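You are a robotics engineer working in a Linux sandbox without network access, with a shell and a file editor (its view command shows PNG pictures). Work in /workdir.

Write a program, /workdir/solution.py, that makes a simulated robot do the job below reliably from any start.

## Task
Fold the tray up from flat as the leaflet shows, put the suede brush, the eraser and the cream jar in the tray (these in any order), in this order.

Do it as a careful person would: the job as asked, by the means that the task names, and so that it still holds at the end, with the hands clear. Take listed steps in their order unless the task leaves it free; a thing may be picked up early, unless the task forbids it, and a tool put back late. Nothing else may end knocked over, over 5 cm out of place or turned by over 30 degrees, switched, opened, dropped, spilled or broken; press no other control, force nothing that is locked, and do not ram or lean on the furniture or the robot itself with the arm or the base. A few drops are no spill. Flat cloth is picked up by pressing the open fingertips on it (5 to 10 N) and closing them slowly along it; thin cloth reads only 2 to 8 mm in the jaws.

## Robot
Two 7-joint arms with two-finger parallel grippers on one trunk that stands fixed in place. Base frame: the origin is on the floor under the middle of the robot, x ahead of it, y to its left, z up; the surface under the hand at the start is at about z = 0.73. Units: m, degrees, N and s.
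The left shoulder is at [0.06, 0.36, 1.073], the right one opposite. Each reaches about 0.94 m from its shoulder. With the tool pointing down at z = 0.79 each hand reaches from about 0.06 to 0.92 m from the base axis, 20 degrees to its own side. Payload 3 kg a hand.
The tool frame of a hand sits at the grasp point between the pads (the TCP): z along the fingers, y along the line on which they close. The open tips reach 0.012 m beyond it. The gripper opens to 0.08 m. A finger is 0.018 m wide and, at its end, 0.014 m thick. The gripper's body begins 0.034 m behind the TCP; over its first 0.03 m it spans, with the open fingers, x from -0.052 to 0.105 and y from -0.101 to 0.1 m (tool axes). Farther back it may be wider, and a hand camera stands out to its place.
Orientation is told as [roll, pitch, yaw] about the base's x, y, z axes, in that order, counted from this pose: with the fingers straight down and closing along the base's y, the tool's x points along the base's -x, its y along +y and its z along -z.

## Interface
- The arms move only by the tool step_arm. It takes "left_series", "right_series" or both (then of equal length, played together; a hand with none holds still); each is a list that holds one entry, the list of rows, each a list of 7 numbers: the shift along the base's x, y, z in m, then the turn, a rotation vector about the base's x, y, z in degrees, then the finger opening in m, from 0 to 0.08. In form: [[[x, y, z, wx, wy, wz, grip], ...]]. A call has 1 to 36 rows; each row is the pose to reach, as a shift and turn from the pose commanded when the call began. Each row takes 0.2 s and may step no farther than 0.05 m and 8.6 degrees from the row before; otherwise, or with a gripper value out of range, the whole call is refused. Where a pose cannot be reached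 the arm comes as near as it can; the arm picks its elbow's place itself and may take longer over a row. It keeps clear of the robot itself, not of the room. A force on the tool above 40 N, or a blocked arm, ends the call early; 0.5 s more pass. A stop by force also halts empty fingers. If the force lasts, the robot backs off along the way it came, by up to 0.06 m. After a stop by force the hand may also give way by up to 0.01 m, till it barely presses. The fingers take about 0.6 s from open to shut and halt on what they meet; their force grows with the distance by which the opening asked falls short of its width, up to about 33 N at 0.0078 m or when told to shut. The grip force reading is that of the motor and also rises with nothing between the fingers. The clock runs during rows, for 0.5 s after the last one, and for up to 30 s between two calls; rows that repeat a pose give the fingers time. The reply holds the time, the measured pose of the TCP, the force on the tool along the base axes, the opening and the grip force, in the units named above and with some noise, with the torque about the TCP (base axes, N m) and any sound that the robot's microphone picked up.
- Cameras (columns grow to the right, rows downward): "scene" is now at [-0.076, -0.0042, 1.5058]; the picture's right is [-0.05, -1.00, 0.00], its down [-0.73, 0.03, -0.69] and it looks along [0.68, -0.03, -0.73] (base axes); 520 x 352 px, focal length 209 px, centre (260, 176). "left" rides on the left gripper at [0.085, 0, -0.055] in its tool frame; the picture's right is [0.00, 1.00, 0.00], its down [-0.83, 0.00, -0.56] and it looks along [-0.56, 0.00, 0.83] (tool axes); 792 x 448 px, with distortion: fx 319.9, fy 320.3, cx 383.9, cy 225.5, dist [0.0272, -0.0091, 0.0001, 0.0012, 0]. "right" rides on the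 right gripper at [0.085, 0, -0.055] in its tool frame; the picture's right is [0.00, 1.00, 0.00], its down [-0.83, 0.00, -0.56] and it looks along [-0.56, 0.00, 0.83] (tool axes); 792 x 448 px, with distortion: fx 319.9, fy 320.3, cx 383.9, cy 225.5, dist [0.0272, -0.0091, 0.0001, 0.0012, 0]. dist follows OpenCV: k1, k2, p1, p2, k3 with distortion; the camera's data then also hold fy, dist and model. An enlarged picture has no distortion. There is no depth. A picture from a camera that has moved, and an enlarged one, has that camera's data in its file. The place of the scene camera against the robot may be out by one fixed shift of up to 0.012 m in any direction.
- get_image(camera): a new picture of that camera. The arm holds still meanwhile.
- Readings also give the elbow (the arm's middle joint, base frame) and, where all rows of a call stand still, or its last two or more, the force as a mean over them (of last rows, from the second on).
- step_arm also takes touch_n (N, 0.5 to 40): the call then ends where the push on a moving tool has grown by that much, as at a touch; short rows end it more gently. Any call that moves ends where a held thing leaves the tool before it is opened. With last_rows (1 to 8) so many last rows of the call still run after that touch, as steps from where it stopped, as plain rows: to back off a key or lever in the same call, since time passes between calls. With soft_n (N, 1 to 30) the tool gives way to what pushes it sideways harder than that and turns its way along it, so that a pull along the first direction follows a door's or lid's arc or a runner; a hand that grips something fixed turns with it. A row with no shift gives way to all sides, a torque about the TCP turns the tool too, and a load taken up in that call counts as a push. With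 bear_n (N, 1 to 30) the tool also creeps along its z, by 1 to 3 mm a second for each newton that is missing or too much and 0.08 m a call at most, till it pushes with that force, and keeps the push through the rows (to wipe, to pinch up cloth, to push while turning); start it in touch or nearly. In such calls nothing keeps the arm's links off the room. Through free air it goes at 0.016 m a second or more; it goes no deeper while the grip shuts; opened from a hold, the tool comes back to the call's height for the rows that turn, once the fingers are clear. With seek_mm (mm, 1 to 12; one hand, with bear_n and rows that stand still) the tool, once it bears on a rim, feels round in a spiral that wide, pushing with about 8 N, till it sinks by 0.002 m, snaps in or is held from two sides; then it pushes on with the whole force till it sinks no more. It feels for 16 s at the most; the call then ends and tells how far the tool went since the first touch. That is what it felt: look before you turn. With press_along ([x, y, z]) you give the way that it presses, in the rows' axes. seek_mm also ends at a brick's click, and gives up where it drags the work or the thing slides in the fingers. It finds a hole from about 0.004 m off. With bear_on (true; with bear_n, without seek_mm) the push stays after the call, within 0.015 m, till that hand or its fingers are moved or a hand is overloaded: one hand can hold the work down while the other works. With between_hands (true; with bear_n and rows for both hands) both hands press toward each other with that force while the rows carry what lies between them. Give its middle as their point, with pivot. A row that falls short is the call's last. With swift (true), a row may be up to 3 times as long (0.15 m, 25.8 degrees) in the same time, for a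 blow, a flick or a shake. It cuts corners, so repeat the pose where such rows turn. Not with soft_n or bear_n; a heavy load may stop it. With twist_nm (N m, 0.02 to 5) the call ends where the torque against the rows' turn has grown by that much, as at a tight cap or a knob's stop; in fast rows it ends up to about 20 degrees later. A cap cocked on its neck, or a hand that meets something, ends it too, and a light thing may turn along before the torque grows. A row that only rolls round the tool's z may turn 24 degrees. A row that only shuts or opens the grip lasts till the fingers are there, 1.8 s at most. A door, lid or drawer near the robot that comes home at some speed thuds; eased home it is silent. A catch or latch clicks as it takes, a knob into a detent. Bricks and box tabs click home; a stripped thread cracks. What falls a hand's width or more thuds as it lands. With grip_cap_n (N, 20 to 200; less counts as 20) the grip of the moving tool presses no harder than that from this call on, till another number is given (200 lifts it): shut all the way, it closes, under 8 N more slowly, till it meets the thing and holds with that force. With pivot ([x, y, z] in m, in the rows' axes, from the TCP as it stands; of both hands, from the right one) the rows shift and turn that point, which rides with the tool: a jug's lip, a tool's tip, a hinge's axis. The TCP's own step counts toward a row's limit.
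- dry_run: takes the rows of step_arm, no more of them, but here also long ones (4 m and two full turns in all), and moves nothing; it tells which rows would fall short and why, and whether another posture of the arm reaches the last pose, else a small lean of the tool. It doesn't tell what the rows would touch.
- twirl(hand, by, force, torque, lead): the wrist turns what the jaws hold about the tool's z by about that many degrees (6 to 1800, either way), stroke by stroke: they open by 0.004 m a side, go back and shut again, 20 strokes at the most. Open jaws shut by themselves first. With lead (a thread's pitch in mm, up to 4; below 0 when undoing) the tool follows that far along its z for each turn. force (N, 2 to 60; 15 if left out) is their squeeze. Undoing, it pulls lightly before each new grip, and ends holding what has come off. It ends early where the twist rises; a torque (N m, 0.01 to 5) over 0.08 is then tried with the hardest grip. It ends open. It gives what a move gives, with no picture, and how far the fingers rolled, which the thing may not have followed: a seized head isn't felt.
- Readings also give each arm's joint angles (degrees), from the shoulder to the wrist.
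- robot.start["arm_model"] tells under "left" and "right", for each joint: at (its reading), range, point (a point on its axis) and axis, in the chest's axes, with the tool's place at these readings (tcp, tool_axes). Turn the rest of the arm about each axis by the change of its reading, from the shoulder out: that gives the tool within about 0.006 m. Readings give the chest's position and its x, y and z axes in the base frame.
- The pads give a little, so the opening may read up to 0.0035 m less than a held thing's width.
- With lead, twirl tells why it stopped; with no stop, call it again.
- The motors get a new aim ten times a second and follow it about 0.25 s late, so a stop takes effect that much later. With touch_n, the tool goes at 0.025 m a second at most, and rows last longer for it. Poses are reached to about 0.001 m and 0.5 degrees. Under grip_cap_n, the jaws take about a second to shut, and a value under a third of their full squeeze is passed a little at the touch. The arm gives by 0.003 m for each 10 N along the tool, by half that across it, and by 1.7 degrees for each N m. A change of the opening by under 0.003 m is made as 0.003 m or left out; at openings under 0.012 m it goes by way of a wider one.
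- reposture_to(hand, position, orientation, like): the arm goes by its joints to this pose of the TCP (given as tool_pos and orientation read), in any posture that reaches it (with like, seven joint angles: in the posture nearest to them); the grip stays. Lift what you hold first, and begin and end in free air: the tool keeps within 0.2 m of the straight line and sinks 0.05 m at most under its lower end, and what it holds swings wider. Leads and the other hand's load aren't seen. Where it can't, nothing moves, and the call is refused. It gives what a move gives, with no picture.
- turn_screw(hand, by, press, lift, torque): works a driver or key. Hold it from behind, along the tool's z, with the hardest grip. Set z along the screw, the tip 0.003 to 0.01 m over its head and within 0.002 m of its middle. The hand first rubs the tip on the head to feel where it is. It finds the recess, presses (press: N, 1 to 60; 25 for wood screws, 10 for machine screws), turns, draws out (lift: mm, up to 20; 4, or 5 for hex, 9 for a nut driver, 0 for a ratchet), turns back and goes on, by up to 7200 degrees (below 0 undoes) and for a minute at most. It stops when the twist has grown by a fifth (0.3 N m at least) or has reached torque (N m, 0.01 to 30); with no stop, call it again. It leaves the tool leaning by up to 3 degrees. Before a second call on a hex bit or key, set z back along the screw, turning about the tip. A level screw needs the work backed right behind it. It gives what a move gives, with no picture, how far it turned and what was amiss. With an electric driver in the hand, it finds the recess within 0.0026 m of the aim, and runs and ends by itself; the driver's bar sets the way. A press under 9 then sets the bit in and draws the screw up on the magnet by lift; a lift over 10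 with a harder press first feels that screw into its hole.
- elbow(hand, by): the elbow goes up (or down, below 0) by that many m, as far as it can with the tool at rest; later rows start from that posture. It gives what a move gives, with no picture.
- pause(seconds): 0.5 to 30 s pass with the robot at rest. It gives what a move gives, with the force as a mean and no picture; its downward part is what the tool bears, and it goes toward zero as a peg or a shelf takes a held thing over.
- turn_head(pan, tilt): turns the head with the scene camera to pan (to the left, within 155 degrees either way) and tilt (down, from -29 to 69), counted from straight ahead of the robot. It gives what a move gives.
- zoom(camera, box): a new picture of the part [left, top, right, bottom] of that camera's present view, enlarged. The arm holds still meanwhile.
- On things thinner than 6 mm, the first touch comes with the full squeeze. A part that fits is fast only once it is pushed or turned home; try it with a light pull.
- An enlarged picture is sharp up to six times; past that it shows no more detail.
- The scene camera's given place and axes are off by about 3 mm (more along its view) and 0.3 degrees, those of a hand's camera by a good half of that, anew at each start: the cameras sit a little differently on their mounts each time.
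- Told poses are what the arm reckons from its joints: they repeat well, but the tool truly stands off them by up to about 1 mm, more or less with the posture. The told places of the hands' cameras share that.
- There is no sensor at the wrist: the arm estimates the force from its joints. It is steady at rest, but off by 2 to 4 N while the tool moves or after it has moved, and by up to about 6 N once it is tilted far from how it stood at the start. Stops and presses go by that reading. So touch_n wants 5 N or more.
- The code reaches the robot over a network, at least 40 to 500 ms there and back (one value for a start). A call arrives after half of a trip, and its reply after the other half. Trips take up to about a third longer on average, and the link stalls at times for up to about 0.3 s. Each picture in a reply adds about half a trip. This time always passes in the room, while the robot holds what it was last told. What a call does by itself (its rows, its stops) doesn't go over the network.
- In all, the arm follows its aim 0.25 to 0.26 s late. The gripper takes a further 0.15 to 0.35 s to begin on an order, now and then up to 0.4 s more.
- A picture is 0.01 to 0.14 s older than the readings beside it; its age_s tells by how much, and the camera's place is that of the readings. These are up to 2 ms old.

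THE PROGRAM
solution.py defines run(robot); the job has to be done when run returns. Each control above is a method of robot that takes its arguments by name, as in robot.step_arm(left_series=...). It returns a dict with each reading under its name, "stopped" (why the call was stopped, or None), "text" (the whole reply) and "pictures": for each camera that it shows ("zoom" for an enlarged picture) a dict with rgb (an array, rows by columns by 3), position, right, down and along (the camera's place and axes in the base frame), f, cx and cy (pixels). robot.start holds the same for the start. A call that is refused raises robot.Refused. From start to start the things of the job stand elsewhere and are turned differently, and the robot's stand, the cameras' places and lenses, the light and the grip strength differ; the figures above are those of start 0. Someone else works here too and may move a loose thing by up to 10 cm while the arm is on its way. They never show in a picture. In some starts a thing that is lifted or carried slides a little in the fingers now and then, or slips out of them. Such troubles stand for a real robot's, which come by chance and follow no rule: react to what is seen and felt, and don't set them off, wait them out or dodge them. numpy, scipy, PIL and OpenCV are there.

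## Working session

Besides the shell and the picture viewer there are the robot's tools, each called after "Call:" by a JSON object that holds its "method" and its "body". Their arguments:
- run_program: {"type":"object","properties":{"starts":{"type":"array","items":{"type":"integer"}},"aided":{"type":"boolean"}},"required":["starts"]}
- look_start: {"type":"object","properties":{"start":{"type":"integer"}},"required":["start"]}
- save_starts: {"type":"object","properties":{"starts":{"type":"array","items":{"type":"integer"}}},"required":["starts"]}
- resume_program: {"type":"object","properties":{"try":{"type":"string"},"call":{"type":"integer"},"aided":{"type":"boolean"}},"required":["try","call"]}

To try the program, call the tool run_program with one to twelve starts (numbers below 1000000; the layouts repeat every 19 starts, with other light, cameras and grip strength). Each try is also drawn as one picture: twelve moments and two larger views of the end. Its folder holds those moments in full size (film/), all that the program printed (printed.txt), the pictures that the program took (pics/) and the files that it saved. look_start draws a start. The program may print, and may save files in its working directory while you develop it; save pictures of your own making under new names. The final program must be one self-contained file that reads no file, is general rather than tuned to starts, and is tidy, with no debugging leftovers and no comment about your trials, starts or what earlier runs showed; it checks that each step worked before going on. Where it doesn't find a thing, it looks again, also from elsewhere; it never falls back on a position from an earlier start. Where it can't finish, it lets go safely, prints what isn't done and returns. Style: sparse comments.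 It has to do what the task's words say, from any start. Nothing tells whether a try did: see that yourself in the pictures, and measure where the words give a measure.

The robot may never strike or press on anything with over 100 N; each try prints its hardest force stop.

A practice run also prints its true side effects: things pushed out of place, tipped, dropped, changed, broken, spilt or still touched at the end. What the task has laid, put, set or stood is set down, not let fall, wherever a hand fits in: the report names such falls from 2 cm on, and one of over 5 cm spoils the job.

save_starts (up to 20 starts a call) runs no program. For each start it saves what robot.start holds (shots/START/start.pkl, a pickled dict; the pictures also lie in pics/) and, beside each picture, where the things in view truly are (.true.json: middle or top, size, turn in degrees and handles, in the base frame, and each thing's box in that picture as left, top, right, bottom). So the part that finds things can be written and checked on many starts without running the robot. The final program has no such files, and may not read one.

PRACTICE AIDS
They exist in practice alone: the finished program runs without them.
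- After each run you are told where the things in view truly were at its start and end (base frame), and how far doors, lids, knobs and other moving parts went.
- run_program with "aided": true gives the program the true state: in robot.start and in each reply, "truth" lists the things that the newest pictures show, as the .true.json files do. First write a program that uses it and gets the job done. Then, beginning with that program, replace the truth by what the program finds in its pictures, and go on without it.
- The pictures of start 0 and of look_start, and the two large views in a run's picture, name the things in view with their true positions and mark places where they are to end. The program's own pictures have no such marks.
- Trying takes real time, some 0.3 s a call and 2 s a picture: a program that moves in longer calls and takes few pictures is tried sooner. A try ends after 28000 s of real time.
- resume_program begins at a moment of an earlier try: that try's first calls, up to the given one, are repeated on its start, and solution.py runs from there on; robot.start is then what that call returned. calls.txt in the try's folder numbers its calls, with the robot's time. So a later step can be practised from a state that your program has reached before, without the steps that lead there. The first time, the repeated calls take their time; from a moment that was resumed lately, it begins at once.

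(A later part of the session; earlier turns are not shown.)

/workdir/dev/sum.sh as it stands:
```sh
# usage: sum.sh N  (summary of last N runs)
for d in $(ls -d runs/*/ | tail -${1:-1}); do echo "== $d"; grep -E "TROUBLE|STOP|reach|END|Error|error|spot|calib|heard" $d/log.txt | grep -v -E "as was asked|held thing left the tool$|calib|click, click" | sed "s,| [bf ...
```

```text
truly, at the start (base frame, m): tray middle [0.627, 0.31, 0.731], turned -109.0 degrees; suede brush middle [0.667, -0.118, 0.755], turned -108.0 degrees; tray inside top [0.631, 0.309, 0.733], turned -109.0 degrees; eraser middle [0.741, -0.148, 0.75], turned -119.0 degrees; cream jar middle [0.821, -0.181, 0.76], turned -112.0 degrees; tray right front ear middle [0.487, 0.209, 0.731], turned to 0.0 degrees (shut 90.0, open 0.0); tray front wall middle [0.532, 0.343, 0.731], turned to 0.0 degrees (shut 90.0, open 0.0); small black work board middle [0.736, -0.146, 0.735], turned -112.0 degrees; tray right outer wall middle [0.581, 0.176, 0.731], turned to 0.0 degrees (shut 90.0, open 0.0); tray right wall top middle [0.57, 0.145, 0.731], turned to 0.0 degrees (shut 90.0, open 0.0); tray right inner wall middle [0.56, 0.115, 0.731], turned to 0.0 degrees (shut 90.0, open 0.0); tray left front ear middle [0.58, 0.477, 0.731], turned to 0.0 degrees (shut 90.0, open 0.0); tray left outer wall middle [0.674, 0.445, 0.731], turned to 0.0 degrees (shut 90.0, open 0.0); tray right back ear middle [0.675, 0.144, 0.731], turned to 0.0 degrees (shut 90.0, open 0.0); tray back wall middle [0.722, 0.277, 0.731], turned to 0.0 degrees (shut 90.0, open 0.0); tray left wall top middle [0.684, 0.476, 0.731], turned to 0.0 degrees (shut 90.0, open 0.0)
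truly, at the end (base frame, m): tray middle [0.534, 0.119, 0.731], turned -110.0 degrees; suede brush middle [0.53, 0.153, 0.748], turned -110.0 degrees; tray inside top [0.537, 0.118, 0.733], turned -110.0 degrees; eraser middle [0.539, 0.059, 0.743], turned 159.0 degrees; cream jar middle [0.576, 0.146, 0.753], turned -144.0 degrees; tray right wall top middle [0.496, 0.015, 0.79], turned to 88.4 degrees (shut 90.0, open 0.0); tray back wall middle [0.601, 0.094, 0.761], turned to 89.7 degrees (shut 90.0, open 0.0); tray right inner wall middle [0.497, 0.019, 0.761], turned to 90.9 degrees (shut 90.0, open 0.0); tray right outer wall middle [0.494, 0.012, 0.761], turned to 89.5 degrees (shut 90.0, open 0.0); tray right back ear middle [0.533, 0.002, 0.759], turned to 89.6 degrees (shut 90.0, open 0.0); tray front wall middle [0.466, 0.144, 0.761], turned to 90.1 degrees (shut 90.0, open 0.0); tray right front ear middle [0.459, 0.029, 0.759], turned to 89.6 degrees (shut 90.0, open 0.0); tray left wall top middle [0.571, 0.222, 0.789], turned to 90.6 degrees (shut 90.0, open 0.0); tray left inner wall middle [0.57, 0.219, 0.761], turned to 88.7 degrees (shut 90.0, open 0.0); tray left back ear middle [0.609, 0.209, 0.759], turned to 89.6 degrees (shut 90.0, open 0.0); tray left outer wall middle [0.573, 0.226, 0.761], turned to 89.5 degrees (shut 90.0, open 0.0)
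truly, parts that move: tray right front ear turns from 90 (shut) to 0 (open) degrees: 0 at the start, -66.9 to 150.1 on the way, 89.6 at the end; tray front wall turns from 90 (shut) to 0 (open) degrees: 0 at the start, -0.7 to 157.3 on the way, 90.1 at the end; tray right outer wall turns from 90 (shut) to 0 (open) degrees: 0 at the start, -1.2 to 90.5 on the way, 89.5 at the end; tray right wall top turns from 90 (shut) to 0 (open) degrees: 0 at the start, 0 to 99.2 on the way, 88.4 at the end; tray right inner wall turns from 90 (shut) to 0 (open) degrees: 0 at the start, 0 to 109.6 on the way, 90.9 at the end; tray left front ear turns from 90 (shut) to 0 (open) degrees: 0 at the start, -66.9 to 152.3 on the way, 89.6 at the end; tray left outer wall turns from 90 (shut) to 0 (open) degrees: 0 at the start, 0 to 90.4 on the way, 89.5 at the end; tray right back ear turns from 90 (shut) to 0 (open) degrees: 0 at the start, -70.7 to 150.5 on the way, 89.6 at the end

start 6: the program ran to its end; ended at 634 s after 270 calls; force stops 0; side effects: none; picture: runs/045_start6/film.png
truly, at the start (base frame, m): tray middle [0.562, 0.184, 0.731], turned -73.0 degrees; suede brush middle [0.646, -0.334, 0.755], turned 16.0 degrees; tray inside top [0.566, 0.185, 0.733], turned -73.0 degrees; eraser middle [0.629, -0.256, 0.75], turned 5.0 degrees; cream jar middle [0.612, -0.17, 0.76], turned 12.0 degrees; small black work board middle [0.63, -0.26, 0.735], turned 12.0 degrees; tray front wall middle [0.466, 0.155, 0.731], turned to 0.0 degrees (shut 90.0, open 0.0); tray right front ear middle [0.509, 0.019, 0.731], turned to 0.0 degrees (shut 90.0, open 0.0); tray right outer wall middle [0.604, 0.047, 0.731], turned to 0.0 degrees (shut 90.0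, open 0.0); tray left front ear middle [0.426, 0.291, 0.731], turned to 0.0 degrees (shut 90.0, open 0.0); tray back wall middle [0.659, 0.213, 0.731], turned to 0.0 degrees (shut 90.0, open 0.0); tray left outer wall middle [0.521, 0.32, 0.731], turned to 0.0 degrees (shut 90.0, open 0.0); tray right wall top middle [0.613, 0.016, 0.731], turned to 0.0 degrees (shut 90.0, open 0.0); tray left wall top middle [0.512, 0.351, 0.731], turned to 0.0 degrees (shut 90.0, open 0.0); tray right inner wall middle [0.622, -0.014, 0.731], turned to 0.0 degrees (shut 90.0, open 0.0); tray right back ear middle [0.699, 0.076, 0.731], turned to 0.0 degrees (shut 90.0, open 0.0)
truly, at the end (base frame, m): tray middle [0.532, 0.118, 0.731], turned -100.0 degrees; suede brush middle [0.521, 0.151, 0.748], turned 80.0 degrees; tray inside top [0.536, 0.117, 0.733], turned -100.0 degrees; eraser middle [0.545, 0.061, 0.743], turned -10.0 degrees; cream jar middle [0.571, 0.152, 0.753], turned -13.0 degrees; tray right wall top middle [0.513, 0.009, 0.79], turned to 89.0 degrees (shut 90.0, open 0.0); tray back wall middle [0.603, 0.106, 0.761], turned to 89.4 degrees (shut 90.0, open 0.0); tray right inner wall middle [0.514, 0.013, 0.761], turned to 90.2 degrees (shut 90.0, open 0.0); tray right outer wall middle [0.513, 0.006, 0.761], turned to 89.5 degrees (shut 90.0, open 0.0); tray right back ear middle [0.552, 0.003, 0.76], turned to 89.6 degrees (shut 90.0, open 0.0); tray front wall middle [0.461, 0.13, 0.761], turned to 90.2 degrees (shut 90.0, open 0.0); tray right front ear middle [0.474, 0.016, 0.759], turned to 89.6 degrees (shut 90.0, open 0.0); tray left wall top middle [0.55, 0.227, 0.79], turned to 90.4 degrees (shut 90.0, open 0.0); tray left inner wall middle [0.55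, 0.223, 0.761], turned to 88.9 degrees (shut 90.0, open 0.0); tray left back ear middle [0.589, 0.22, 0.76], turned to 89.6 degrees (shut 90.0, open 0.0); tray left outer wall middle [0.551, 0.23, 0.761], turned to 89.5 degrees (shut 90.0, open 0.0)
truly, parts that move: tray front wall turns from 90 (shut) to 0 (open) degrees: 0 at the start, -0.7 to 157.7 on the way, 90.2 at the end; tray right front ear turns from 90 (shut) to 0 (open) degrees: 0 at the start, -68.2 to 151.8 on the way, 89.6 at the end; tray right outer wall turns from 90 (shut) to 0 (open) degrees: 0 at the start, -3.1 to 90.5 on the way, 89.5 at the end; tray left front ear turns from 90 (shut) to 0 (open) degrees: 0 at the start, -68.2 to 149.7 on the way, 89.6 at the end; tray back wall turns from 90 (shut) to 0 (open) degrees: 0 at the start, 0 to 156.9 on the way, 89.4 at the end; tray left outer wall turns from 90 (shut) to 0 (open) degrees: 0 at the start, 0 to 90.4 on the way, 89.5 at the end; tray right wall top turns from 90 (shut) to 0 (open) degrees: 0 at the start, 0 to 99.4 on the way, 89 at the end; tray left wall top turns from 90 (shut) to 0 (open) degrees: 0 at the start, 0 to 99.3 on the way, 90.4 at the end

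start 7: the program ran to its end; ended at 673 s after 281 calls; force stops 0; side effects: none; picture: runs/045_start7/film.png
truly, at the start (base frame, m): tray middle [0.608, 0.271, 0.731], turned 97.0 degrees; suede brush middle [0.7, -0.212, 0.755], turned 0.0 degrees; tray inside top [0.605, 0.27, 0.733], turned 97.0 degrees; eraser middle [0.705, -0.132, 0.75], turned -11.0 degrees; cream jar middle [0.711, -0.045, 0.76], turned -4.0 degrees; small black work board middle [0.705, -0.137, 0.735], turned -4.0 degrees; tray back wall middle [0.509, 0.259, 0.731], turned to 0.0 degrees (shut 90.0, open 0.0); tray front wall middle [0.708, 0.283, 0.731], turned to 0.0 degrees (shut 90.0, open 0.0); tray right outer wall middle [0.592, 0.412, 0.731], turned to 0.0 degrees (shut 90.0, open 0.0); tray right back ear middle [0.493, 0.4, 0.731], turned to 0.0 degrees (shut 90.0, open 0.0); tray left outer wall middle [0.625, 0.129, 0.731], turned to 0.0 degrees (shut 90.0, open 0.0); tray left back ear middle [0.527, 0.118, 0.731], turned to 0.0 degrees (shut 90.0, open 0.0); tray right wall top middle [0.588, 0.444, 0.731], turned to 0.0 degrees (shut 90.0, open 0.0); tray left inner wall middle [0.633, 0.065, 0.731], turned to 0.0 degrees (shut 90.0, open 0.0); tray left wall top middle [0.629, 0.097, 0.731], turned to 0.0 degrees (shut 90.0, open 0.0); tray right front ear middle [0.69, 0.424, 0.731], turned to 0.0 degrees (shut 90.0, open 0.0)
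truly, at the end (base frame, m): tray middle [0.533, 0.12, 0.731], turned 80.0 degrees; suede brush middle [0.522, 0.153, 0.748], turned 80.0 degrees; tray inside top [0.529, 0.121, 0.733], turned 80.0 degrees; eraser middle [0.545, 0.063, 0.743], turned -10.0 degrees; cream jar middle [0.571, 0.155, 0.753], turned -32.0 degrees; tray left wall top middle [0.514, 0.012, 0.79], turned to 88.7 degrees (shut 90.0, open 0.0); tray front wall middle [0.603, 0.108, 0.761], turned to 89.4 degrees (shut 90.0, open 0.0); tray left inner wall middle [0.514, 0.015, 0.761], turned to 90.6 degrees (shut 90.0, open 0.0); tray left outer wall middle [0.513, 0.008, 0.761], turned to 89.5 degrees (shut 90.0, open 0.0); tray back wall middle [0.462, 0.132, 0.761], turned to 90.0 degrees (shut 90.0, open 0.0); tray left back ear middle [0.475, 0.018, 0.759], turned to 89.6 degrees (shut 90.0, open 0.0); tray right wall top middle [0.552, 0.229, 0.789], turned to 90.5 degrees (shut 90.0, open 0.0); tray right inner wall middle [0.551, 0.225, 0.761], turned to 88.8 degrees (shut 90.0, open 0.0); tray right outer wall middle [0.552, 0.232, 0.761], turned to 89.5 degrees (shut 90.0, open 0.0); tray right back ear middle [0.513, 0.235, 0.759], turned to 89.6 degrees (shut 90.0, open 0.0); small black work board middle [0.705, -0.137, 0.735], turned -4.0 degrees
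truly, parts that move: tray back wall turns from 90 (shut) to 0 (open) degrees: 0 at the start, -0.7 to 156.4 on the way, 90 at the end; tray front wall turns from 90 (shut) to 0 (open) degrees: 0 at the start, 0 to 155.4 on the way, 89.4 at the end; tray right outer wall turns from 90 (shut) to 0 (open) degrees: 0 at the start, 0 to 90.4 on the way, 89.5 at the end; tray right back ear turns from 90 (shut) to 0 (open) degrees: 0 at the start, -64 to 150.8 on the way, 89.6 at the end; tray left outer wall turns from 90 (shut) to 0 (open) degrees: 0 at the start, -2.3 to 90.5 on the way, 89.5 at the end; tray left back ear turns from 90 (shut) to 0 (open) degrees: 0 at the start, -64 to 149.8 on the way, 89.6 at the end; tray right wall top turns from 90 (shut) to 0 (open) degrees: 0 at the start, 0 to 99.8 on the way, 90.5 at the end; tray left inner wall turns from 90 (shut) to 0 (open) degrees: 0 at the start, 0 to 104.4 on the way, 90.6 at the end

start 8: the program ran to its end; ended at 691 s after 267 calls; force stops 0; side effects: none; picture: runs/045_start8/film.png
truly, at the start (base frame, m): tray middle [0.545, 0.174, 0.731], turned -80.0 degrees; suede brush middle [0.72, -0.169, 0.755], turned 140.0 degrees; tray inside top [0.549, 0.174, 0.733], turned -80.0 degrees; eraser middle [0.664, -0.226, 0.75], turned 129.0 degrees; cream jar middle [0.604, -0.289, 0.76], turned 136.0 degrees; tray leaflet middle [0.851, 0.259, 0.863], turned -75.0 degrees; tray back wall middle [0.644, 0.19, 0.731], turned to 0.0 degrees (shut 90.0, open 0.0); tray left back ear middle [0.619, 0.33, 0.731], turned to 0.0 degrees (shut 90.0, open 0.0); tray left outer wall middle [0.521, 0.314, 0.731], turned to 0.0 degrees (shut 90.0, open 0.0); tray left wall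 top middle [0.516, 0.346, 0.731], turned to 0.0 degrees (shut 90.0, open 0.0); tray left inner wall middle [0.51, 0.377, 0.731], turned to 0.0 degrees (shut 90.0, open 0.0); tray right back ear middle [0.667, 0.05, 0.731], turned to 0.0 degrees (shut 90.0, open 0.0); small black work board middle [0.668, -0.223, 0.735], turned 136.0 degrees; tray front wall middle [0.446, 0.157, 0.731], turned to 0.0 degrees (shut 90.0, open 0.0); tray left front ear middle [0.423, 0.297, 0.731], turned to 0.0 degrees (shut 90.0, open 0.0); tray right outer wall middle [0.569, 0.033, 0.731], turned to 0.0 degrees (shut 90.0, open 0.0)
truly, at the end (base frame, m): tray middle [0.483, 0.16, 0.731], turned -100.0 degrees; suede brush middle [0.472, 0.193, 0.748], turned -101.0 degrees; tray inside top [0.487, 0.159, 0.733], turned -100.0 degrees; eraser middle [0.497, 0.102, 0.743], turned 170.0 degrees; cream jar middle [0.519, 0.195, 0.753], turned 109.0 degrees; tray right wall top middle [0.464, 0.051, 0.79], turned to 89.2 degrees (shut 90.0, open 0.0); tray back wall middle [0.554, 0.148, 0.761], turned to 89.4 degrees (shut 90.0, open 0.0); tray right inner wall middle [0.465, 0.055, 0.761], turned to 90.1 degrees (shut 90.0, open 0.0); tray right outer wall middle [0.464, 0.048, 0.761], turned to 89.5 degrees (shut 90.0, open 0.0); tray right back ear middle [0.503, 0.045, 0.76], turned to 89.6 degrees (shut 90.0, open 0.0); tray front wall middle [0.412, 0.172, 0.761], turned to 90.1 degrees (shut 90.0, open 0.0); tray right front ear middle [0.425, 0.058, 0.759], turned to 89.6 degrees (shut 90.0, open 0.0); tray left wall top middle [0.502, 0.268, 0.789], turned to 90.6 degrees (shut 90.0, open 0.0); tray left inner wall middle [0.501, 0.265, 0.761], turned to 88.7 degrees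 (shut 90.0, open 0.0); tray left back ear middle [0.541, 0.262, 0.76], turned to 89.6 degrees (shut 90.0, open 0.0); tray left outer wall middle [0.502, 0.272, 0.761], turned to 89.5 degrees (shut 90.0, open 0.0)
truly, parts that move: tray back wall turns from 90 (shut) to 0 (open) degrees: 0 at the start, 0 to 157.2 on the way, 89.4 at the end; tray left back ear turns from 90 (shut) to 0 (open) degrees: 0 at the start, -66.6 to 150 on the way, 89.6 at the end; tray left outer wall turns from 90 (shut) to 0 (open) degrees: 0 at the start, 0 to 90.4 on the way, 89.5 at the end; tray left wall top turns from 90 (shut) to 0 (open) degrees: 0 at the start, 0 to 99.3 on the way, 90.6 at the end; tray left inner wall turns from 90 (shut) to 0 (open) degrees: 0 at the start, 0 to 108.9 on the way, 88.7 at the end; tray right back ear turns from 90 (shut) to 0 (open) degrees: 0 at the start, -66.6 to 149.8 on the way, 89.6 at the end; tray front wall turns from 90 (shut) to 0 (open) degrees: 0 at the start, -0.9 to 157.8 on the way, 90.1 at the end; tray left front ear turns from 90 (shut) to 0 (open) degrees: 0 at the start, -68.4 to 153.7 on the way, 89.6 at the end

start 9: the program ran to its end; ended at 666 s after 299 calls; force stops 0; side effects: none; picture: runs/045_start9/film.png
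truly, at the start (base frame, m): tray middle [0.641, 0.23, 0.731], turned -83.0 degrees; suede brush middle [0.788, -0.181, 0.755], turned 80.0 degrees; tray inside top [0.645, 0.23, 0.733], turned -83.0 degrees; eraser middle [0.71, -0.163, 0.75], turned 69.0 degrees; cream jar middle [0.626, -0.142, 0.76], turned 76.0 degrees; small black work board middle [0.715, -0.164, 0.735], turned 76.0 degrees; tray front wall middle [0.541, 0.217, 0.731], turned to 0.0 degrees (shut 90.0, open 0.0); tray back wall middle [0.741, 0.242, 0.731], turned to 0.0 degrees (shut 90.0, open 0.0); tray left outer wall middle [0.623, 0.371, 0.731], turned to 0.0 degrees (shut 90.0, open 0.0); tray left front ear middle [0.525, 0.358, 0.731], turned to 0.0 degrees (shut 90.0, open 0.0); tray right outer wall middle [0.659, 0.088, 0.731], turned to 0.0 degrees (shut 90.0, open 0.0); tray left wall top middle [0.619, 0.403, 0.731], turned to 0.0 degrees (shut 90.0, open 0.0); tray right front ear middle [0.56, 0.076, 0.731], turned to 0.0 degrees (shut 90.0, open 0.0); tray left back ear middle [0.722, 0.383, 0.731], turned to 0.0 degrees (shut 90.0, open 0.0); tray leaflet middle [0.903, 0.255, 0.863], turned -94.0 degrees; tray right wall top middle [0.663, 0.056, 0.731], turned to 0.0 degrees (shut 90.0, open 0.0)
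truly, at the end (base frame, m): tray middle [0.533, 0.12, 0.731], turned -90.0 degrees; suede brush middle [0.515, 0.151, 0.748], turned 91.0 degrees; tray inside top [0.537, 0.12, 0.733], turned -90.0 degrees; eraser middle [0.555, 0.065, 0.743], turned 0.0 degrees; cream jar middle [0.561, 0.162, 0.753], turned 55.0 degrees; tray right wall top middle [0.533, 0.01, 0.79], turned to 89.1 degrees (shut 90.0, open 0.0); tray back wall middle [0.604, 0.12, 0.761], turned to 90.2 degrees (shut 90.0, open 0.0); tray right inner wall middle [0.533, 0.013, 0.761], turned to 90.2 degrees (shut 90.0, open 0.0); tray right outer wall middle [0.533, 0.006, 0.761], turned to 89.5 degrees (shut 90.0, open 0.0); tray right back ear middle [0.572, 0.01, 0.759], turned to 89.6 degrees (shut 90.0, open 0.0); tray front wall middle [0.461, 0.119, 0.761], turned to 90.1 degrees (shut 90.0, open 0.0); tray right front ear middle [0.494, 0.009, 0.759], turned to 89.6 degrees (shut 90.0, open 0.0); tray left wall top middle [0.532, 0.23, 0.789], turned to 90.8 degrees (shut 90.0, open 0.0); tray left inner wall middle [0.532, 0.226, 0.761], turned to 88.5 degrees (shut 90.0, open 0.0); tray left outer wall middle [0.532, 0.233, 0.761], turned to 89.5 degrees (shut 90.0, open 0.0); tray left back ear middle [0.571, 0.23, 0.759], turned to 89.6 degrees (shut 90.0, open 0.0)
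truly, parts that move: tray front wall turns from 90 (shut) to 0 (open) degrees: 0 at the start, -1.2 to 158.2 on the way, 90.1 at the end; tray back wall turns from 90 (shut) to 0 (open) degrees: 0 at the start, 0 to 157.8 on the way, 90.2 at the end; tray left outer wall turns from 90 (shut) to 0 (open) degrees: 0 at the start, 0 to 90.4 on the way, 89.5 at the end; tray left front ear turns from 90 (shut) to 0 (open) degrees: 0 at the start, -69.6 to 151.6 on the way, 89.6 at the end; tray right outer wall turns from 90 (shut) to 0 (open) degrees: 0 at the start, 0 to 90.5 on the way, 89.5 at the end; tray left wall top turns from 90 (shut) to 0 (open) degrees: 0 at the start, 0 to 99.4 on the way, 90.8 at the end; tray right front ear turns from 90 (shut) to 0 (open) degrees: 0 at the start, -69.6 to 152.4 on the way, 89.6 at the end; tray left back ear turns from 90 (shut) to 0 (open) degrees: 0 at the start, -68.2 to 151.1 on the way, 89.6 at the end

start 10: the program ran to its end; ended at 225 s after 101 calls; force stops 0; side effects: none; picture: runs/045_start10/film.png
truly, at the start (base frame, m): tray middle [0.587, 0.214, 0.731], turned 79.0 degrees; suede brush middle [0.711, -0.287, 0.755], turned 85.0 degrees; tray inside top [0.583, 0.215, 0.733], turned 79.0 degrees; eraser middle [0.632, -0.275, 0.75], turned 74.0 degrees; cream jar middle [0.546, -0.262, 0.76], turned 81.0 degrees; small black work board middle [0.637, -0.276, 0.735], turned 81.0 degrees; tray leaflet middle [0.843, 0.126, 0.863], turned -95.0 degrees; tray front wall middle [0.686, 0.195, 0.731], turned to 0.0 degrees (shut 90.0, open 0.0); tray left outer wall middle [0.559, 0.075, 0.731], turned to 0.0 degrees (shut 90.0, open 0.0); tray left front ear middle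 [0.657, 0.056, 0.731], turned to 0.0 degrees (shut 90.0, open 0.0); tray left wall top middle [0.553, 0.043, 0.731], turned to 0.0 degrees (shut 90.0, open 0.0); tray back wall middle [0.489, 0.234, 0.731], turned to 0.0 degrees (shut 90.0, open 0.0); tray left back ear middle [0.462, 0.095, 0.731], turned to 0.0 degrees (shut 90.0, open 0.0); tray left inner wall middle [0.547, 0.012, 0.731], turned to 0.0 degrees (shut 90.0, open 0.0); tray right outer wall middle [0.615, 0.354, 0.731], turned to 0.0 degrees (shut 90.0, open 0.0); tray right front ear middle [0.713, 0.334, 0.731], turned to 0.0 degrees (shut 90.0, open 0.0)
truly, at the end (base frame, m): tray middle [0.476, 0.227, 0.731], turned 98.0 degrees; suede brush middle [0.711, -0.287, 0.755], turned 85.0 degrees; tray inside top [0.472, 0.227, 0.733], turned 98.0 degrees; eraser middle [0.632, -0.275, 0.75], turned 74.0 degrees; cream jar middle [0.546, -0.262, 0.76], turned 81.0 degrees; tray back wall middle [0.379, 0.214, 0.743], turned to 23.2 degrees (shut 90.0, open 0.0); tray left back ear middle [0.399, 0.073, 0.742], turned to -0.2 degrees (shut 90.0, open 0.0); tray right outer wall middle [0.456, 0.368, 0.732], turned to 0.0 degrees (shut 90.0, open 0.0); tray front wall middle [0.546, 0.237, 0.761], turned to 92.6 degrees (shut 90.0, open 0.0); tray right front ear middle [0.544, 0.375, 0.76], turned to -32.0 degrees (shut 90.0, open 0.0); tray right back ear middle [0.36, 0.355, 0.742], turned to -0.8 degrees (shut 90.0, open 0.0); tray right wall top middle [0.452, 0.401, 0.732], turned to 0.2 degrees (shut 90.0, open 0.0); tray left outer wall middle [0.496, 0.086, 0.732], turned to 0.1 degrees (shut 90.0, open 0.0); tray left wall top middle [0.5, 0.054, 0.732], turned to 0.1 degrees (shut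 90.0, open 0.0); tray right inner wall middle [0.448, 0.432, 0.732], turned to 0.1 degrees (shut 90.0, open 0.0); tray left inner wall middle [0.504, 0.023, 0.732], turned to 0.1 degrees (shut 90.0, open 0.0)
truly, parts that move: tray front wall turns from 90 (shut) to 0 (open) degrees: 0 at the start, 0 to 156.9 on the way, 92.6 at the end; tray left outer wall turns from 90 (shut) to 0 (open) degrees: 0 at the start, 0 to 1 on the way, 0.1 at the end; tray left front ear turns from 90 (shut) to 0 (open) degrees: 0 at the start, -65.3 to 0 on the way, -33.3 at the end; tray left wall top turns from 90 (shut) to 0 (open) degrees: 0 at the start, 0 to 0.1 on the way, 0.1 at the end; tray back wall turns from 90 (shut) to 0 (open) degrees: 0 at the start, -0.8 to 45.9 on the way, 23.2 at the end; tray left back ear turns from 90 (shut) to 0 (open) degrees: 0 at the start, -0.2 to 1 on the way, -0.2 at the end; tray left inner wall turns from 90 (shut) to 0 (open) degrees: 0 at the start, 0 to 0.1 on the way, 0.1 at the end; tray right outer wall turns from 90 (shut) to 0 (open) degrees: 0 at the start, 0 to 0.6 on the way, 0 at the end
Not done: the near long wall, the left ears, the right ears, the right end wall, the left end wall, setting it ready, and filling the tray (a pose is out of reach).

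start 12: the program ran to its end; ended at 629 s after 259 calls; force stops 0; side effects: none; picture: runs/045_start12/film.png
truly, at the start (base frame, m): tray middle [0.606, 0.148, 0.731], turned 77.0 degrees; suede brush middle [0.728, -0.128, 0.755], turned -171.0 degrees; tray inside top [0.602, 0.149, 0.733], turned 77.0 degrees; eraser middle [0.734, -0.208, 0.75], turned 178.0 degrees; cream jar middle [0.741, -0.294, 0.76], turned -175.0 degrees; tray right outer wall middle [0.639, 0.287, 0.731], turned to 0.0 degrees (shut 90.0, open 0.0); tray right wall top middle [0.646, 0.318, 0.731], turned to 0.0 degrees (shut 90.0, open 0.0); tray right front ear middle [0.735, 0.264, 0.731], turned to 0.0 degrees (shut 90.0, open 0.0); tray right inner wall middle [0.654, 0.349, 0.731], turned to 0.0 degrees (shut 90.0, open 0.0); tray right back ear middle [0.542, 0.31, 0.731], turned to 0.0 degrees (shut 90.0, open 0.0); tray front wall middle [0.704, 0.125, 0.731], turned to 0.0 degrees (shut 90.0, open 0.0); tray back wall middle [0.508, 0.172, 0.731], turned to 0.0 degrees (shut 90.0, open 0.0); tray leaflet middle [0.897, 0.253, 0.863], turned -97.0 degrees; tray left outer wall middle [0.573, 0.01, 0.731], turned to 0.0 degrees (shut 90.0, open 0.0); tray left inner wall middle [0.558, -0.053, 0.731], turned to 0.0 degrees (shut 90.0, open 0.0); tray left front ear middle [0.669, -0.013, 0.731], turned to 0.0 degrees (shut 90.0, open 0.0)
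truly, at the end (base frame, m): tray middle [0.535, 0.121, 0.731], turned 90.0 degrees; suede brush middle [0.517, 0.151, 0.748], turned -90.0 degrees; tray inside top [0.531, 0.121, 0.733], turned 90.0 degrees; eraser middle [0.558, 0.066, 0.743], turned -179.0 degrees; cream jar middle [0.564, 0.162, 0.753], turned -175.0 degrees; tray left wall top middle [0.536, 0.011, 0.79], turned to 89.0 degrees (shut 90.0, open 0.0); tray front wall middle [0.607, 0.121, 0.761], turned to 89.4 degrees (shut 90.0, open 0.0); tray left inner wall middle [0.536, 0.015, 0.761], turned to 90.3 degrees (shut 90.0, open 0.0); tray left outer wall middle [0.536, 0.007, 0.761], turned to 89.5 degrees (shut 90.0, open 0.0); tray left front ear middle [0.576, 0.011, 0.76], turned to 89.6 degrees (shut 90.0, open 0.0); tray back wall middle [0.464, 0.12, 0.761], turned to 89.8 degrees (shut 90.0, open 0.0); tray left back ear middle [0.497, 0.011, 0.759], turned to 89.6 degrees (shut 90.0, open 0.0); tray right wall top middle [0.534, 0.231, 0.79], turned to 90.3 degrees (shut 90.0, open 0.0); tray right inner wall middle [0.534, 0.227, 0.761], turned to 89.0 degrees (shut 90.0, open 0.0); tray right front ear middle [0.574, 0.231, 0.76], turned to 89.6 degrees (shut 90.0, open 0.0); tray right outer wall middle [0.534, 0.235, 0.761], turned to 89.5 degrees (shut 90.0, open 0.0)
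truly, parts that move: tray right outer wall turns from 90 (shut) to 0 (open) degrees: 0 at the start, -1.5 to 90.4 on the way, 89.5 at the end; tray right wall top turns from 90 (shut) to 0 (open) degrees: 0 at the start, 0 to 99.6 on the way, 90.3 at the end; tray right front ear turns from 90 (shut) to 0 (open) degrees: 0 at the start, -62.2 to 154.1 on the way, 89.6 at the end; tray right inner wall turns from 90 (shut) to 0 (open) degrees: 0 at the start, 0 to 109 on the way, 89 at the end; tray right back ear turns from 90 (shut) to 0 (open) degrees: 0 at the start, -63.8 to 152.8 on the way, 89.6 at the end; tray front wall turns from 90 (shut) to 0 (open) degrees: 0 at the start, 0 to 155.9 on the way, 89.4 at the end; tray back wall turns from 90 (shut) to 0 (open) degrees: 0 at the start, -0.7 to 156.4 on the way, 89.8 at the end; tray left outer wall turns from 90 (shut) to 0 (open) degrees: 0 at the start, -0.3 to 90.4 on the way, 89.5 at the end

start 13: the program ran to its end; ended at 618 s after 273 calls; force stops 0; side effects: none; picture: runs/045_start13/film.png
truly, at the start (base frame, m): tray middle [0.579, 0.316, 0.731], turned -98.0 degrees; suede brush middle [0.637, -0.214, 0.755], turned 51.0 degrees; tray inside top [0.583, 0.315, 0.733], turned -98.0 degrees; eraser middle [0.579, -0.159, 0.75], turned 40.0 degrees; cream jar middle [0.516, -0.099, 0.76], turned 47.0 degrees; tray front wall middle [0.479, 0.329, 0.731], turned to 0.0 degrees (shut 90.0, open 0.0); tray right outer wall middle [0.56, 0.175, 0.731], turned to 0.0 degrees (shut 90.0, open 0.0); tray right front ear middle [0.462, 0.188, 0.731], turned to 0.0 degrees (shut 90.0, open 0.0); tray right wall top middle [0.556, 0.143, 0.731], turned to 0.0 degrees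 (shut 90.0, open 0.0); small black work board middle [0.582, -0.163, 0.735], turned 47.0 degrees; tray right inner wall middle [0.552, 0.111, 0.731], turned to 0.0 degrees (shut 90.0, open 0.0); tray back wall middle [0.679, 0.303, 0.731], turned to 0.0 degrees (shut 90.0, open 0.0); tray right back ear middle [0.659, 0.162, 0.731], turned to 0.0 degrees (shut 90.0, open 0.0); tray leaflet middle [0.833, 0.263, 0.863], turned -92.0 degrees; tray left outer wall middle [0.598, 0.457, 0.731], turned to 0.0 degrees (shut 90.0, open 0.0); tray left front ear middle [0.499, 0.47, 0.731], turned to 0.0 degrees (shut 90.0, open 0.0)
truly, at the end (base frame, m): tray middle [0.484, 0.157, 0.731], turned -100.0 degrees; suede brush middle [0.474, 0.191, 0.748], turned 80.0 degrees; tray inside top [0.488, 0.157, 0.733], turned -100.0 degrees; eraser middle [0.496, 0.1, 0.743], turned -10.0 degrees; cream jar middle [0.523, 0.192, 0.753], turned 6.0 degrees; tray right wall top middle [0.464, 0.049, 0.79], turned to 88.8 degrees (shut 90.0, open 0.0); tray back wall middle [0.555, 0.144, 0.761], turned to 89.4 degrees (shut 90.0, open 0.0); tray right inner wall middle [0.465, 0.053, 0.761], turned to 90.5 degrees (shut 90.0, open 0.0); tray right outer wall middle [0.464, 0.046, 0.761], turned to 89.5 degrees (shut 90.0, open 0.0); tray right back ear middle [0.503, 0.042, 0.76], turned to 89.6 degrees (shut 90.0, open 0.0); tray front wall middle [0.414, 0.17, 0.761], turned to 89.9 degrees (shut 90.0, open 0.0); tray right front ear middle [0.426, 0.056, 0.759], turned to 89.6 degrees (shut 90.0, open 0.0); tray left wall top middle [0.504, 0.266, 0.789], turned to 91.2 degrees (shut 90.0, open 0.0); tray left inner wall middle [0.503, 0.262, 0.761], turned to 88.1 degrees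 (shut 90.0, open 0.0); tray left back ear middle [0.543, 0.259, 0.76], turned to 89.6 degrees (shut 90.0, open 0.0); tray left outer wall middle [0.504, 0.269, 0.761], turned to 89.5 degrees (shut 90.0, open 0.0)
truly, parts that move: tray front wall turns from 90 (shut) to 0 (open) degrees: 0 at the start, -0.7 to 157.7 on the way, 89.9 at the end; tray right outer wall turns from 90 (shut) to 0 (open) degrees: 0 at the start, -0.9 to 90.5 on the way, 89.5 at the end; tray right front ear turns from 90 (shut) to 0 (open) degrees: 0 at the start, -68 to 150.5 on the way, 89.6 at the end; tray right wall top turns from 90 (shut) to 0 (open) degrees: 0 at the start, -0.1 to 99.5 on the way, 88.8 at the end; tray right inner wall turns from 90 (shut) to 0 (open) degrees: 0 at the start, 0 to 100.3 on the way, 90.5 at the end; tray back wall turns from 90 (shut) to 0 (open) degrees: 0 at the start, 0 to 157.6 on the way, 89.4 at the end; tray right back ear turns from 90 (shut) to 0 (open) degrees: 0 at the start, -68 to 150.3 on the way, 89.6 at the end; tray left outer wall turns from 90 (shut) to 0 (open) degrees: 0 at the start, 0 to 90.4 on the way, 89.5 at the end

start 14: the program ran to its end; ended at 632 s after 281 calls; force stops 0; side effects: none; picture: runs/045_start14/film.png
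truly, at the start (base frame, m): tray middle [0.653, 0.08, 0.731], turned -108.0 degrees; suede brush middle [0.643, -0.435, 0.755], turned -7.0 degrees; tray inside top [0.656, 0.079, 0.733], turned -108.0 degrees; eraser middle [0.658, -0.357, 0.75], turned -18.0 degrees; cream jar middle [0.675, -0.271, 0.76], turned -11.0 degrees; tray front wall middle [0.557, 0.112, 0.731], turned to 0.0 degrees (shut 90.0, open 0.0); tray right front ear middle [0.513, -0.024, 0.731], turned to 0.0 degrees (shut 90.0, open 0.0); tray right outer wall middle [0.607, -0.055, 0.731], turned to 0.0 degrees (shut 90.0, open 0.0); tray left front ear middle [0.603, 0.246, 0.731], turned to 0.0 degrees (shut 90.0, open 0.0); small black work board middle [0.657, -0.362, 0.735], turned -11.0 degrees; tray left outer wall middle [0.698, 0.215, 0.731], turned to 0.0 degrees (shut 90.0, open 0.0); tray right wall top middle [0.597, -0.086, 0.731], turned to 0.0 degrees (shut 90.0, open 0.0); tray back wall middle [0.748, 0.048, 0.731], turned to 0.0 degrees (shut 90.0, open 0.0); tray left wall top middle [0.708, 0.246, 0.731], turned to 0.0 degrees (shut 90.0, open 0.0); tray right inner wall middle [0.587, -0.116, 0.731], turned to 0.0 degrees (shut 90.0, open 0.0); tray right back ear middle [0.702, -0.086, 0.731], turned to 0.0 degrees (shut 90.0, open 0.0)
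truly, at the end (base frame, m): tray middle [0.631, -0.001, 0.731], turned -110.0 degrees; suede brush middle [0.627, 0.033, 0.748], turned 70.0 degrees; tray inside top [0.635, -0.003, 0.733], turned -110.0 degrees; eraser middle [0.632, -0.057, 0.743], turned -19.0 degrees; cream jar middle [0.674, 0.027, 0.753], turned -46.0 degrees; tray right wall top middle [0.594, -0.105, 0.79], turned to 88.7 degrees (shut 90.0, open 0.0); tray back wall middle [0.699, -0.026, 0.761], turned to 89.4 degrees (shut 90.0, open 0.0); tray right inner wall middle [0.595, -0.102, 0.761], turned to 90.6 degrees (shut 90.0, open 0.0); tray right outer wall middle [0.593, -0.108, 0.761], turned to 89.5 degrees (shut 90.0, open 0.0); tray front wall middle [0.564, 0.023, 0.761], turned to 90.1 degrees (shut 90.0, open 0.0); tray right front ear middle [0.557, -0.092, 0.759], turned to 89.6 degrees (shut 90.0, open 0.0); tray left wall top middle [0.668, 0.102, 0.789], turned to 90.5 degrees (shut 90.0, open 0.0); tray left inner wall middle [0.667, 0.099, 0.761], turned to 88.8 degrees (shut 90.0, open 0.0); tray left outer wall middle [0.669, 0.106, 0.761], turned to 89.5 degrees (shut 90.0, open 0.0); tray left front ear middle [0.631, 0.116, 0.759], turned to 89.6 degrees (shut 90.0, open 0.0); tray leaflet middle [0.995, -0.005, 0.863], turned -95.0 degrees
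truly, parts that move: tray front wall turns from 90 (shut) to 0 (open) degrees: 0 at the start, -0.7 to 156.9 on the way, 90.1 at the end; tray right front ear turns from 90 (shut) to 0 (open) degrees: 0 at the start, -65.6 to 149.9 on the way, 89.6 at the end; tray right outer wall turns from 90 (shut) to 0 (open) degrees: 0 at the start, -1.6 to 90.5 on the way, 89.5 at the end; tray left front ear turns from 90 (shut) to 0 (open) degrees: 0 at the start, -65.6 to 151.8 on the way, 89.6 at the end; tray left outer wall turns from 90 (shut) to 0 (open) degrees: 0 at the start, -1 to 90.4 on the way, 89.5 at the end; tray right wall top turns from 90 (shut) to 0 (open) degrees: 0 at the start, 0 to 98.7 on the way, 88.7 at the end; tray back wall turns from 90 (shut) to 0 (open) degrees: 0 at the start, 0 to 158.4 on the way, 89.4 at the end; tray left wall top turns from 90 (shut) to 0 (open) degrees: 0 at the start, 0 to 99.3 on the way, 90.5 at the end
```

```bash
cd /workdir; sh dev/sum.sh 12 160 | grep -v spot
```

```text
== runs/045_start1/
  #223 right hand out of reach, approached as far as the arm can: row 5 (row 5: the arm is stretched; short by 0.009 m and 8.0 degrees)
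  #223 TROUBLE Trouble('a pose is out of reach') 
  #239 TROUBLE Trouble('the suede brush does not stay where it was seen') 
#317 t=706 cpu=28 END bw=90 fw=90 lbe=90 lfe=90 liw=89 low=90 lwt=91 rbe=90 rfe=90 riw=90 row=90 rwt=89
== runs/045_start10/
  #80 right hand out of reach, approached as far as the arm can: row 21 (row 21: the arm would meet the other arm; short by 0.004 m and 0.0 degrees)
  #80 TROUBLE Trouble('a pose is out of reach') 
  #81 right hand out of reach, approached as far as the arm can: row 1 (row 1: the arm would meet the other arm; short by 0.012 m and 0.0 degrees)
  #82 right hand out of reach, approached as far as the arm can: row 1 (row 1: the arm would meet the other arm; short by 0.012 m and 0.0 degrees)
  #83 right hand out of reach, approached as far as the arm can: row 1 (row 1: the arm would meet the other arm; short by 0.012 m and 0.0 degrees)
  #91 right hand out of reach, approached as far as the arm can: row 28 (row 28: the arm would meet the other arm; short by 0.005 m and 0.0 degrees)
  #91 TROUBLE Trouble('a pose is out of reach') 
  #92 right hand out of reach, approached as far as the arm can: row 1 (row 1: the arm would meet the other arm; short by 0.012 m and 0.0 degrees)
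  #93 right hand out of reach, approached as far as the arm can: row 1 (row 1: the arm would meet the other arm; short by 0.012 m and 0.0 degrees)
  #94 right hand out of reach, approached as far as the arm can: row 1 (row 1: the arm would meet the other arm; short by 0.012 m and 0.0 degrees)
  #95 right hand out of reach, approached as far as the arm can: row 2 (row 2: the arm would meet the other arm; short by 0.023 m and 0.0 degrees)
  #95 TROUBLE Trouble('a pose is out of reach') 
  #96 right hand out of reach, approached as far as the arm can: row 2 (row 2: the arm would meet the other arm; short by 0.018 m and 0.0 degrees)
  #97 right hand out of reach, approached as far as the arm can: row 1 (row 1: the arm would meet the other arm; short by 0.012 m and 0.0 degrees)
  #98 right hand out of reach, approached as far as the arm can: row 1 (row 1: the arm would meet the other arm; short by 0.012 m and 0.0 degrees)
  #99 right hand out of reach, approached as far as the arm can: row 1 (row 1: the arm would meet the other arm; short by 0.025 m and 0.0 degrees)
  #99 TROUBLE Trouble('a pose is out of reach') 
  #100 right hand out of reach, approached as far as the arm can: row 2 (row 2: the arm would meet the other arm; short by 0.015 m and 0.0 degrees)
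#101 t=225 cpu=6 END bw=93 fw=23 lbe=-32 rbe=-33
Not done: the near long wall, the left ears, the right ears, the right end wall, the left end wall, setting it ready, and filling the tray (a pose is out of reach).
== runs/045_start12/
#259 t=628 cpu=19 END bw=89 fw=90 lbe=90 lfe=90 liw=89 low=90 lwt=90 rbe=90 rfe=90 riw=90 row=90 rwt=89
== runs/045_start13/
  #191 left hand out of reach, approached as far as the arm can: row 25 (row 25: the arm would meet the other arm; short by 0.002 m and 3.0 degrees)
  #192 left hand out of reach, approached as far as the arm can: row 1 (row 1: the arm would meet the other arm; short by 0.01 m and 5.0 degrees)
  #193 left hand out of reach, approached as far as the arm can: row 1 (row 1: the arm would meet the other arm; short by 0.01 m and 4.0 degrees)
  #194 left hand out of reach, approached as far as the arm can: row 1 (row 1: the arm would meet the other arm; short by 0.01 m and 1.0 degrees)
  #202 left hand out of reach, approached as far as the arm can: row 2 (row 2: the arm would meet the other arm; short by 0.004 m and 5.0 degrees)
  #203 left hand out of reach, approached as far as the arm can: row 1 (row 1: the arm would meet the other arm; short by 0.002 m and 4.0 degrees)
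#273 t=617 cpu=19 END bw=89 fw=90 lbe=90 lfe=90 liw=88 low=90 lwt=91 rbe=90 rfe=90 riw=90 row=90 rwt=89
== runs/045_start14/
#281 t=632 cpu=19 END bw=89 fw=90 lbe=90 lfe=90 liw=89 low=90 lwt=90 rbe=90 rfe=90 riw=91 row=90 rwt=89
== runs/045_start17/
#265 t=598 cpu=18 END bw=89 fw=90 lbe=90 lfe=90 liw=89 low=90 lwt=90 rbe=90 rfe=90 riw=90 row=90 rwt=89
== runs/045_start18/
#289 t=697 cpu=20 END bw=90 fw=90 lbe=90 lfe=90 liw=89 low=90 lwt=91 rbe=90 rfe=90 riw=91 row=90 rwt=88
== runs/045_start4/
  #76 right hand out of reach, approached as far as the arm can: row 24 (row 24: the arm would meet the other arm; short by 0.005 m and 0.0 degrees)
  #76 TROUBLE Trouble('a pose is out of reach') 
  #77 right hand out of reach, approached as far as the arm can: row 1 (row 1: the arm would meet the other arm; short by 0.012 m and 0.0 degrees)
  #78 right hand out of reach, approached as far as the arm can: row 1 (row 1: the arm would meet the other arm; short by 0.012 m and 0.0 degrees)
  #79 right hand out of reach, approached as far as the arm can: row 1 (row 1: the arm would meet the other arm; short by 0.012 m and 0.0 degrees)
  #80 right hand out of reach, approached as far as the arm can: row 3 (row 3: the arm would meet the other arm; short by 0.015 m and 0.0 degrees)
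  #80 TROUBLE Trouble('a pose is out of reach') 
  #81 right hand out of reach, approached as far as the arm can: row 1 (row 1: the arm would meet the other arm; short by 0.005 m and 0.0 degrees)
  #90 right hand out of reach, approached as far as the arm can: row 29 (row 29: the arm would meet the other arm; short by 0.004 m and 0.0 degrees)
  #90 TROUBLE Trouble('a pose is out of reach') 
  #91 right hand out of reach, approached as far as the arm can: row 1 (row 1: the arm would meet the other arm; short by 0.012 m and 0.0 degrees)
  #92 right hand out of reach, approached as far as the arm can: row 1 (row 1: the arm would meet the other arm; short by 0.012 m and 0.0 degrees)
  #93 right hand out of reach, approached as far as the arm can: row 1 (row 1: the arm would meet the other arm; short by 0.012 m and 0.0 degrees)
  #94 right hand out of reach, approached as far as the arm can: row 1 (row 1: the arm would meet the other arm; short by 0.022 m and 0.0 degrees)
  #94 TROUBLE Trouble('a pose is out of reach') 
  #95 right hand out of reach, approached as far as the arm can: row 2 (row 2: the arm would meet the other arm; short by 0.034 m and 0.0 degrees)
  #96 right hand out of reach, approached as far as the arm can: row 1 (row 1: the arm would meet the other arm; short by 0.012 m and 0.0 degrees)
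  #97 right hand out of reach, approached as far as the arm can: row 1 (row 1: the arm would meet the other arm; short by 0.012 m and 0.0 degrees)
#97 t=177 cpu=6 END bw=89 fw=24 lbe=-18 rbe=-19
Not done: the near long wall, the left ears, the right ears, the right end wall, the left end wall, setting it ready, and filling the tray (a pose is out of reach).
== runs/045_start6/
#270 t=634 cpu=20 END bw=89 fw=90 lbe=90 lfe=90 liw=89 low=90 lwt=90 rbe=90 rfe=90 riw=90 row=90 rwt=89
== runs/045_start7/
#281 t=672 cpu=22 END bw=89 fw=90 lbe=90 lfe=90 liw=89 low=90 lwt=90 rbe=90 rfe=90 riw=91 row=90 rwt=89
== runs/045_start8/
#267 t=690 cpu=20 END bw=89 fw=90 lbe=90 lfe=90 liw=89 low=90 lwt=91 rbe=90 rfe=90 riw=90 row=90 rwt=89
== runs/045_start9/
#299 t=665 cpu=20 END bw=90 fw=90 lbe=90 lfe=90 liw=88 low=90 lwt=91 rbe=90 rfe=90 riw=90 row=90 rwt=89
```

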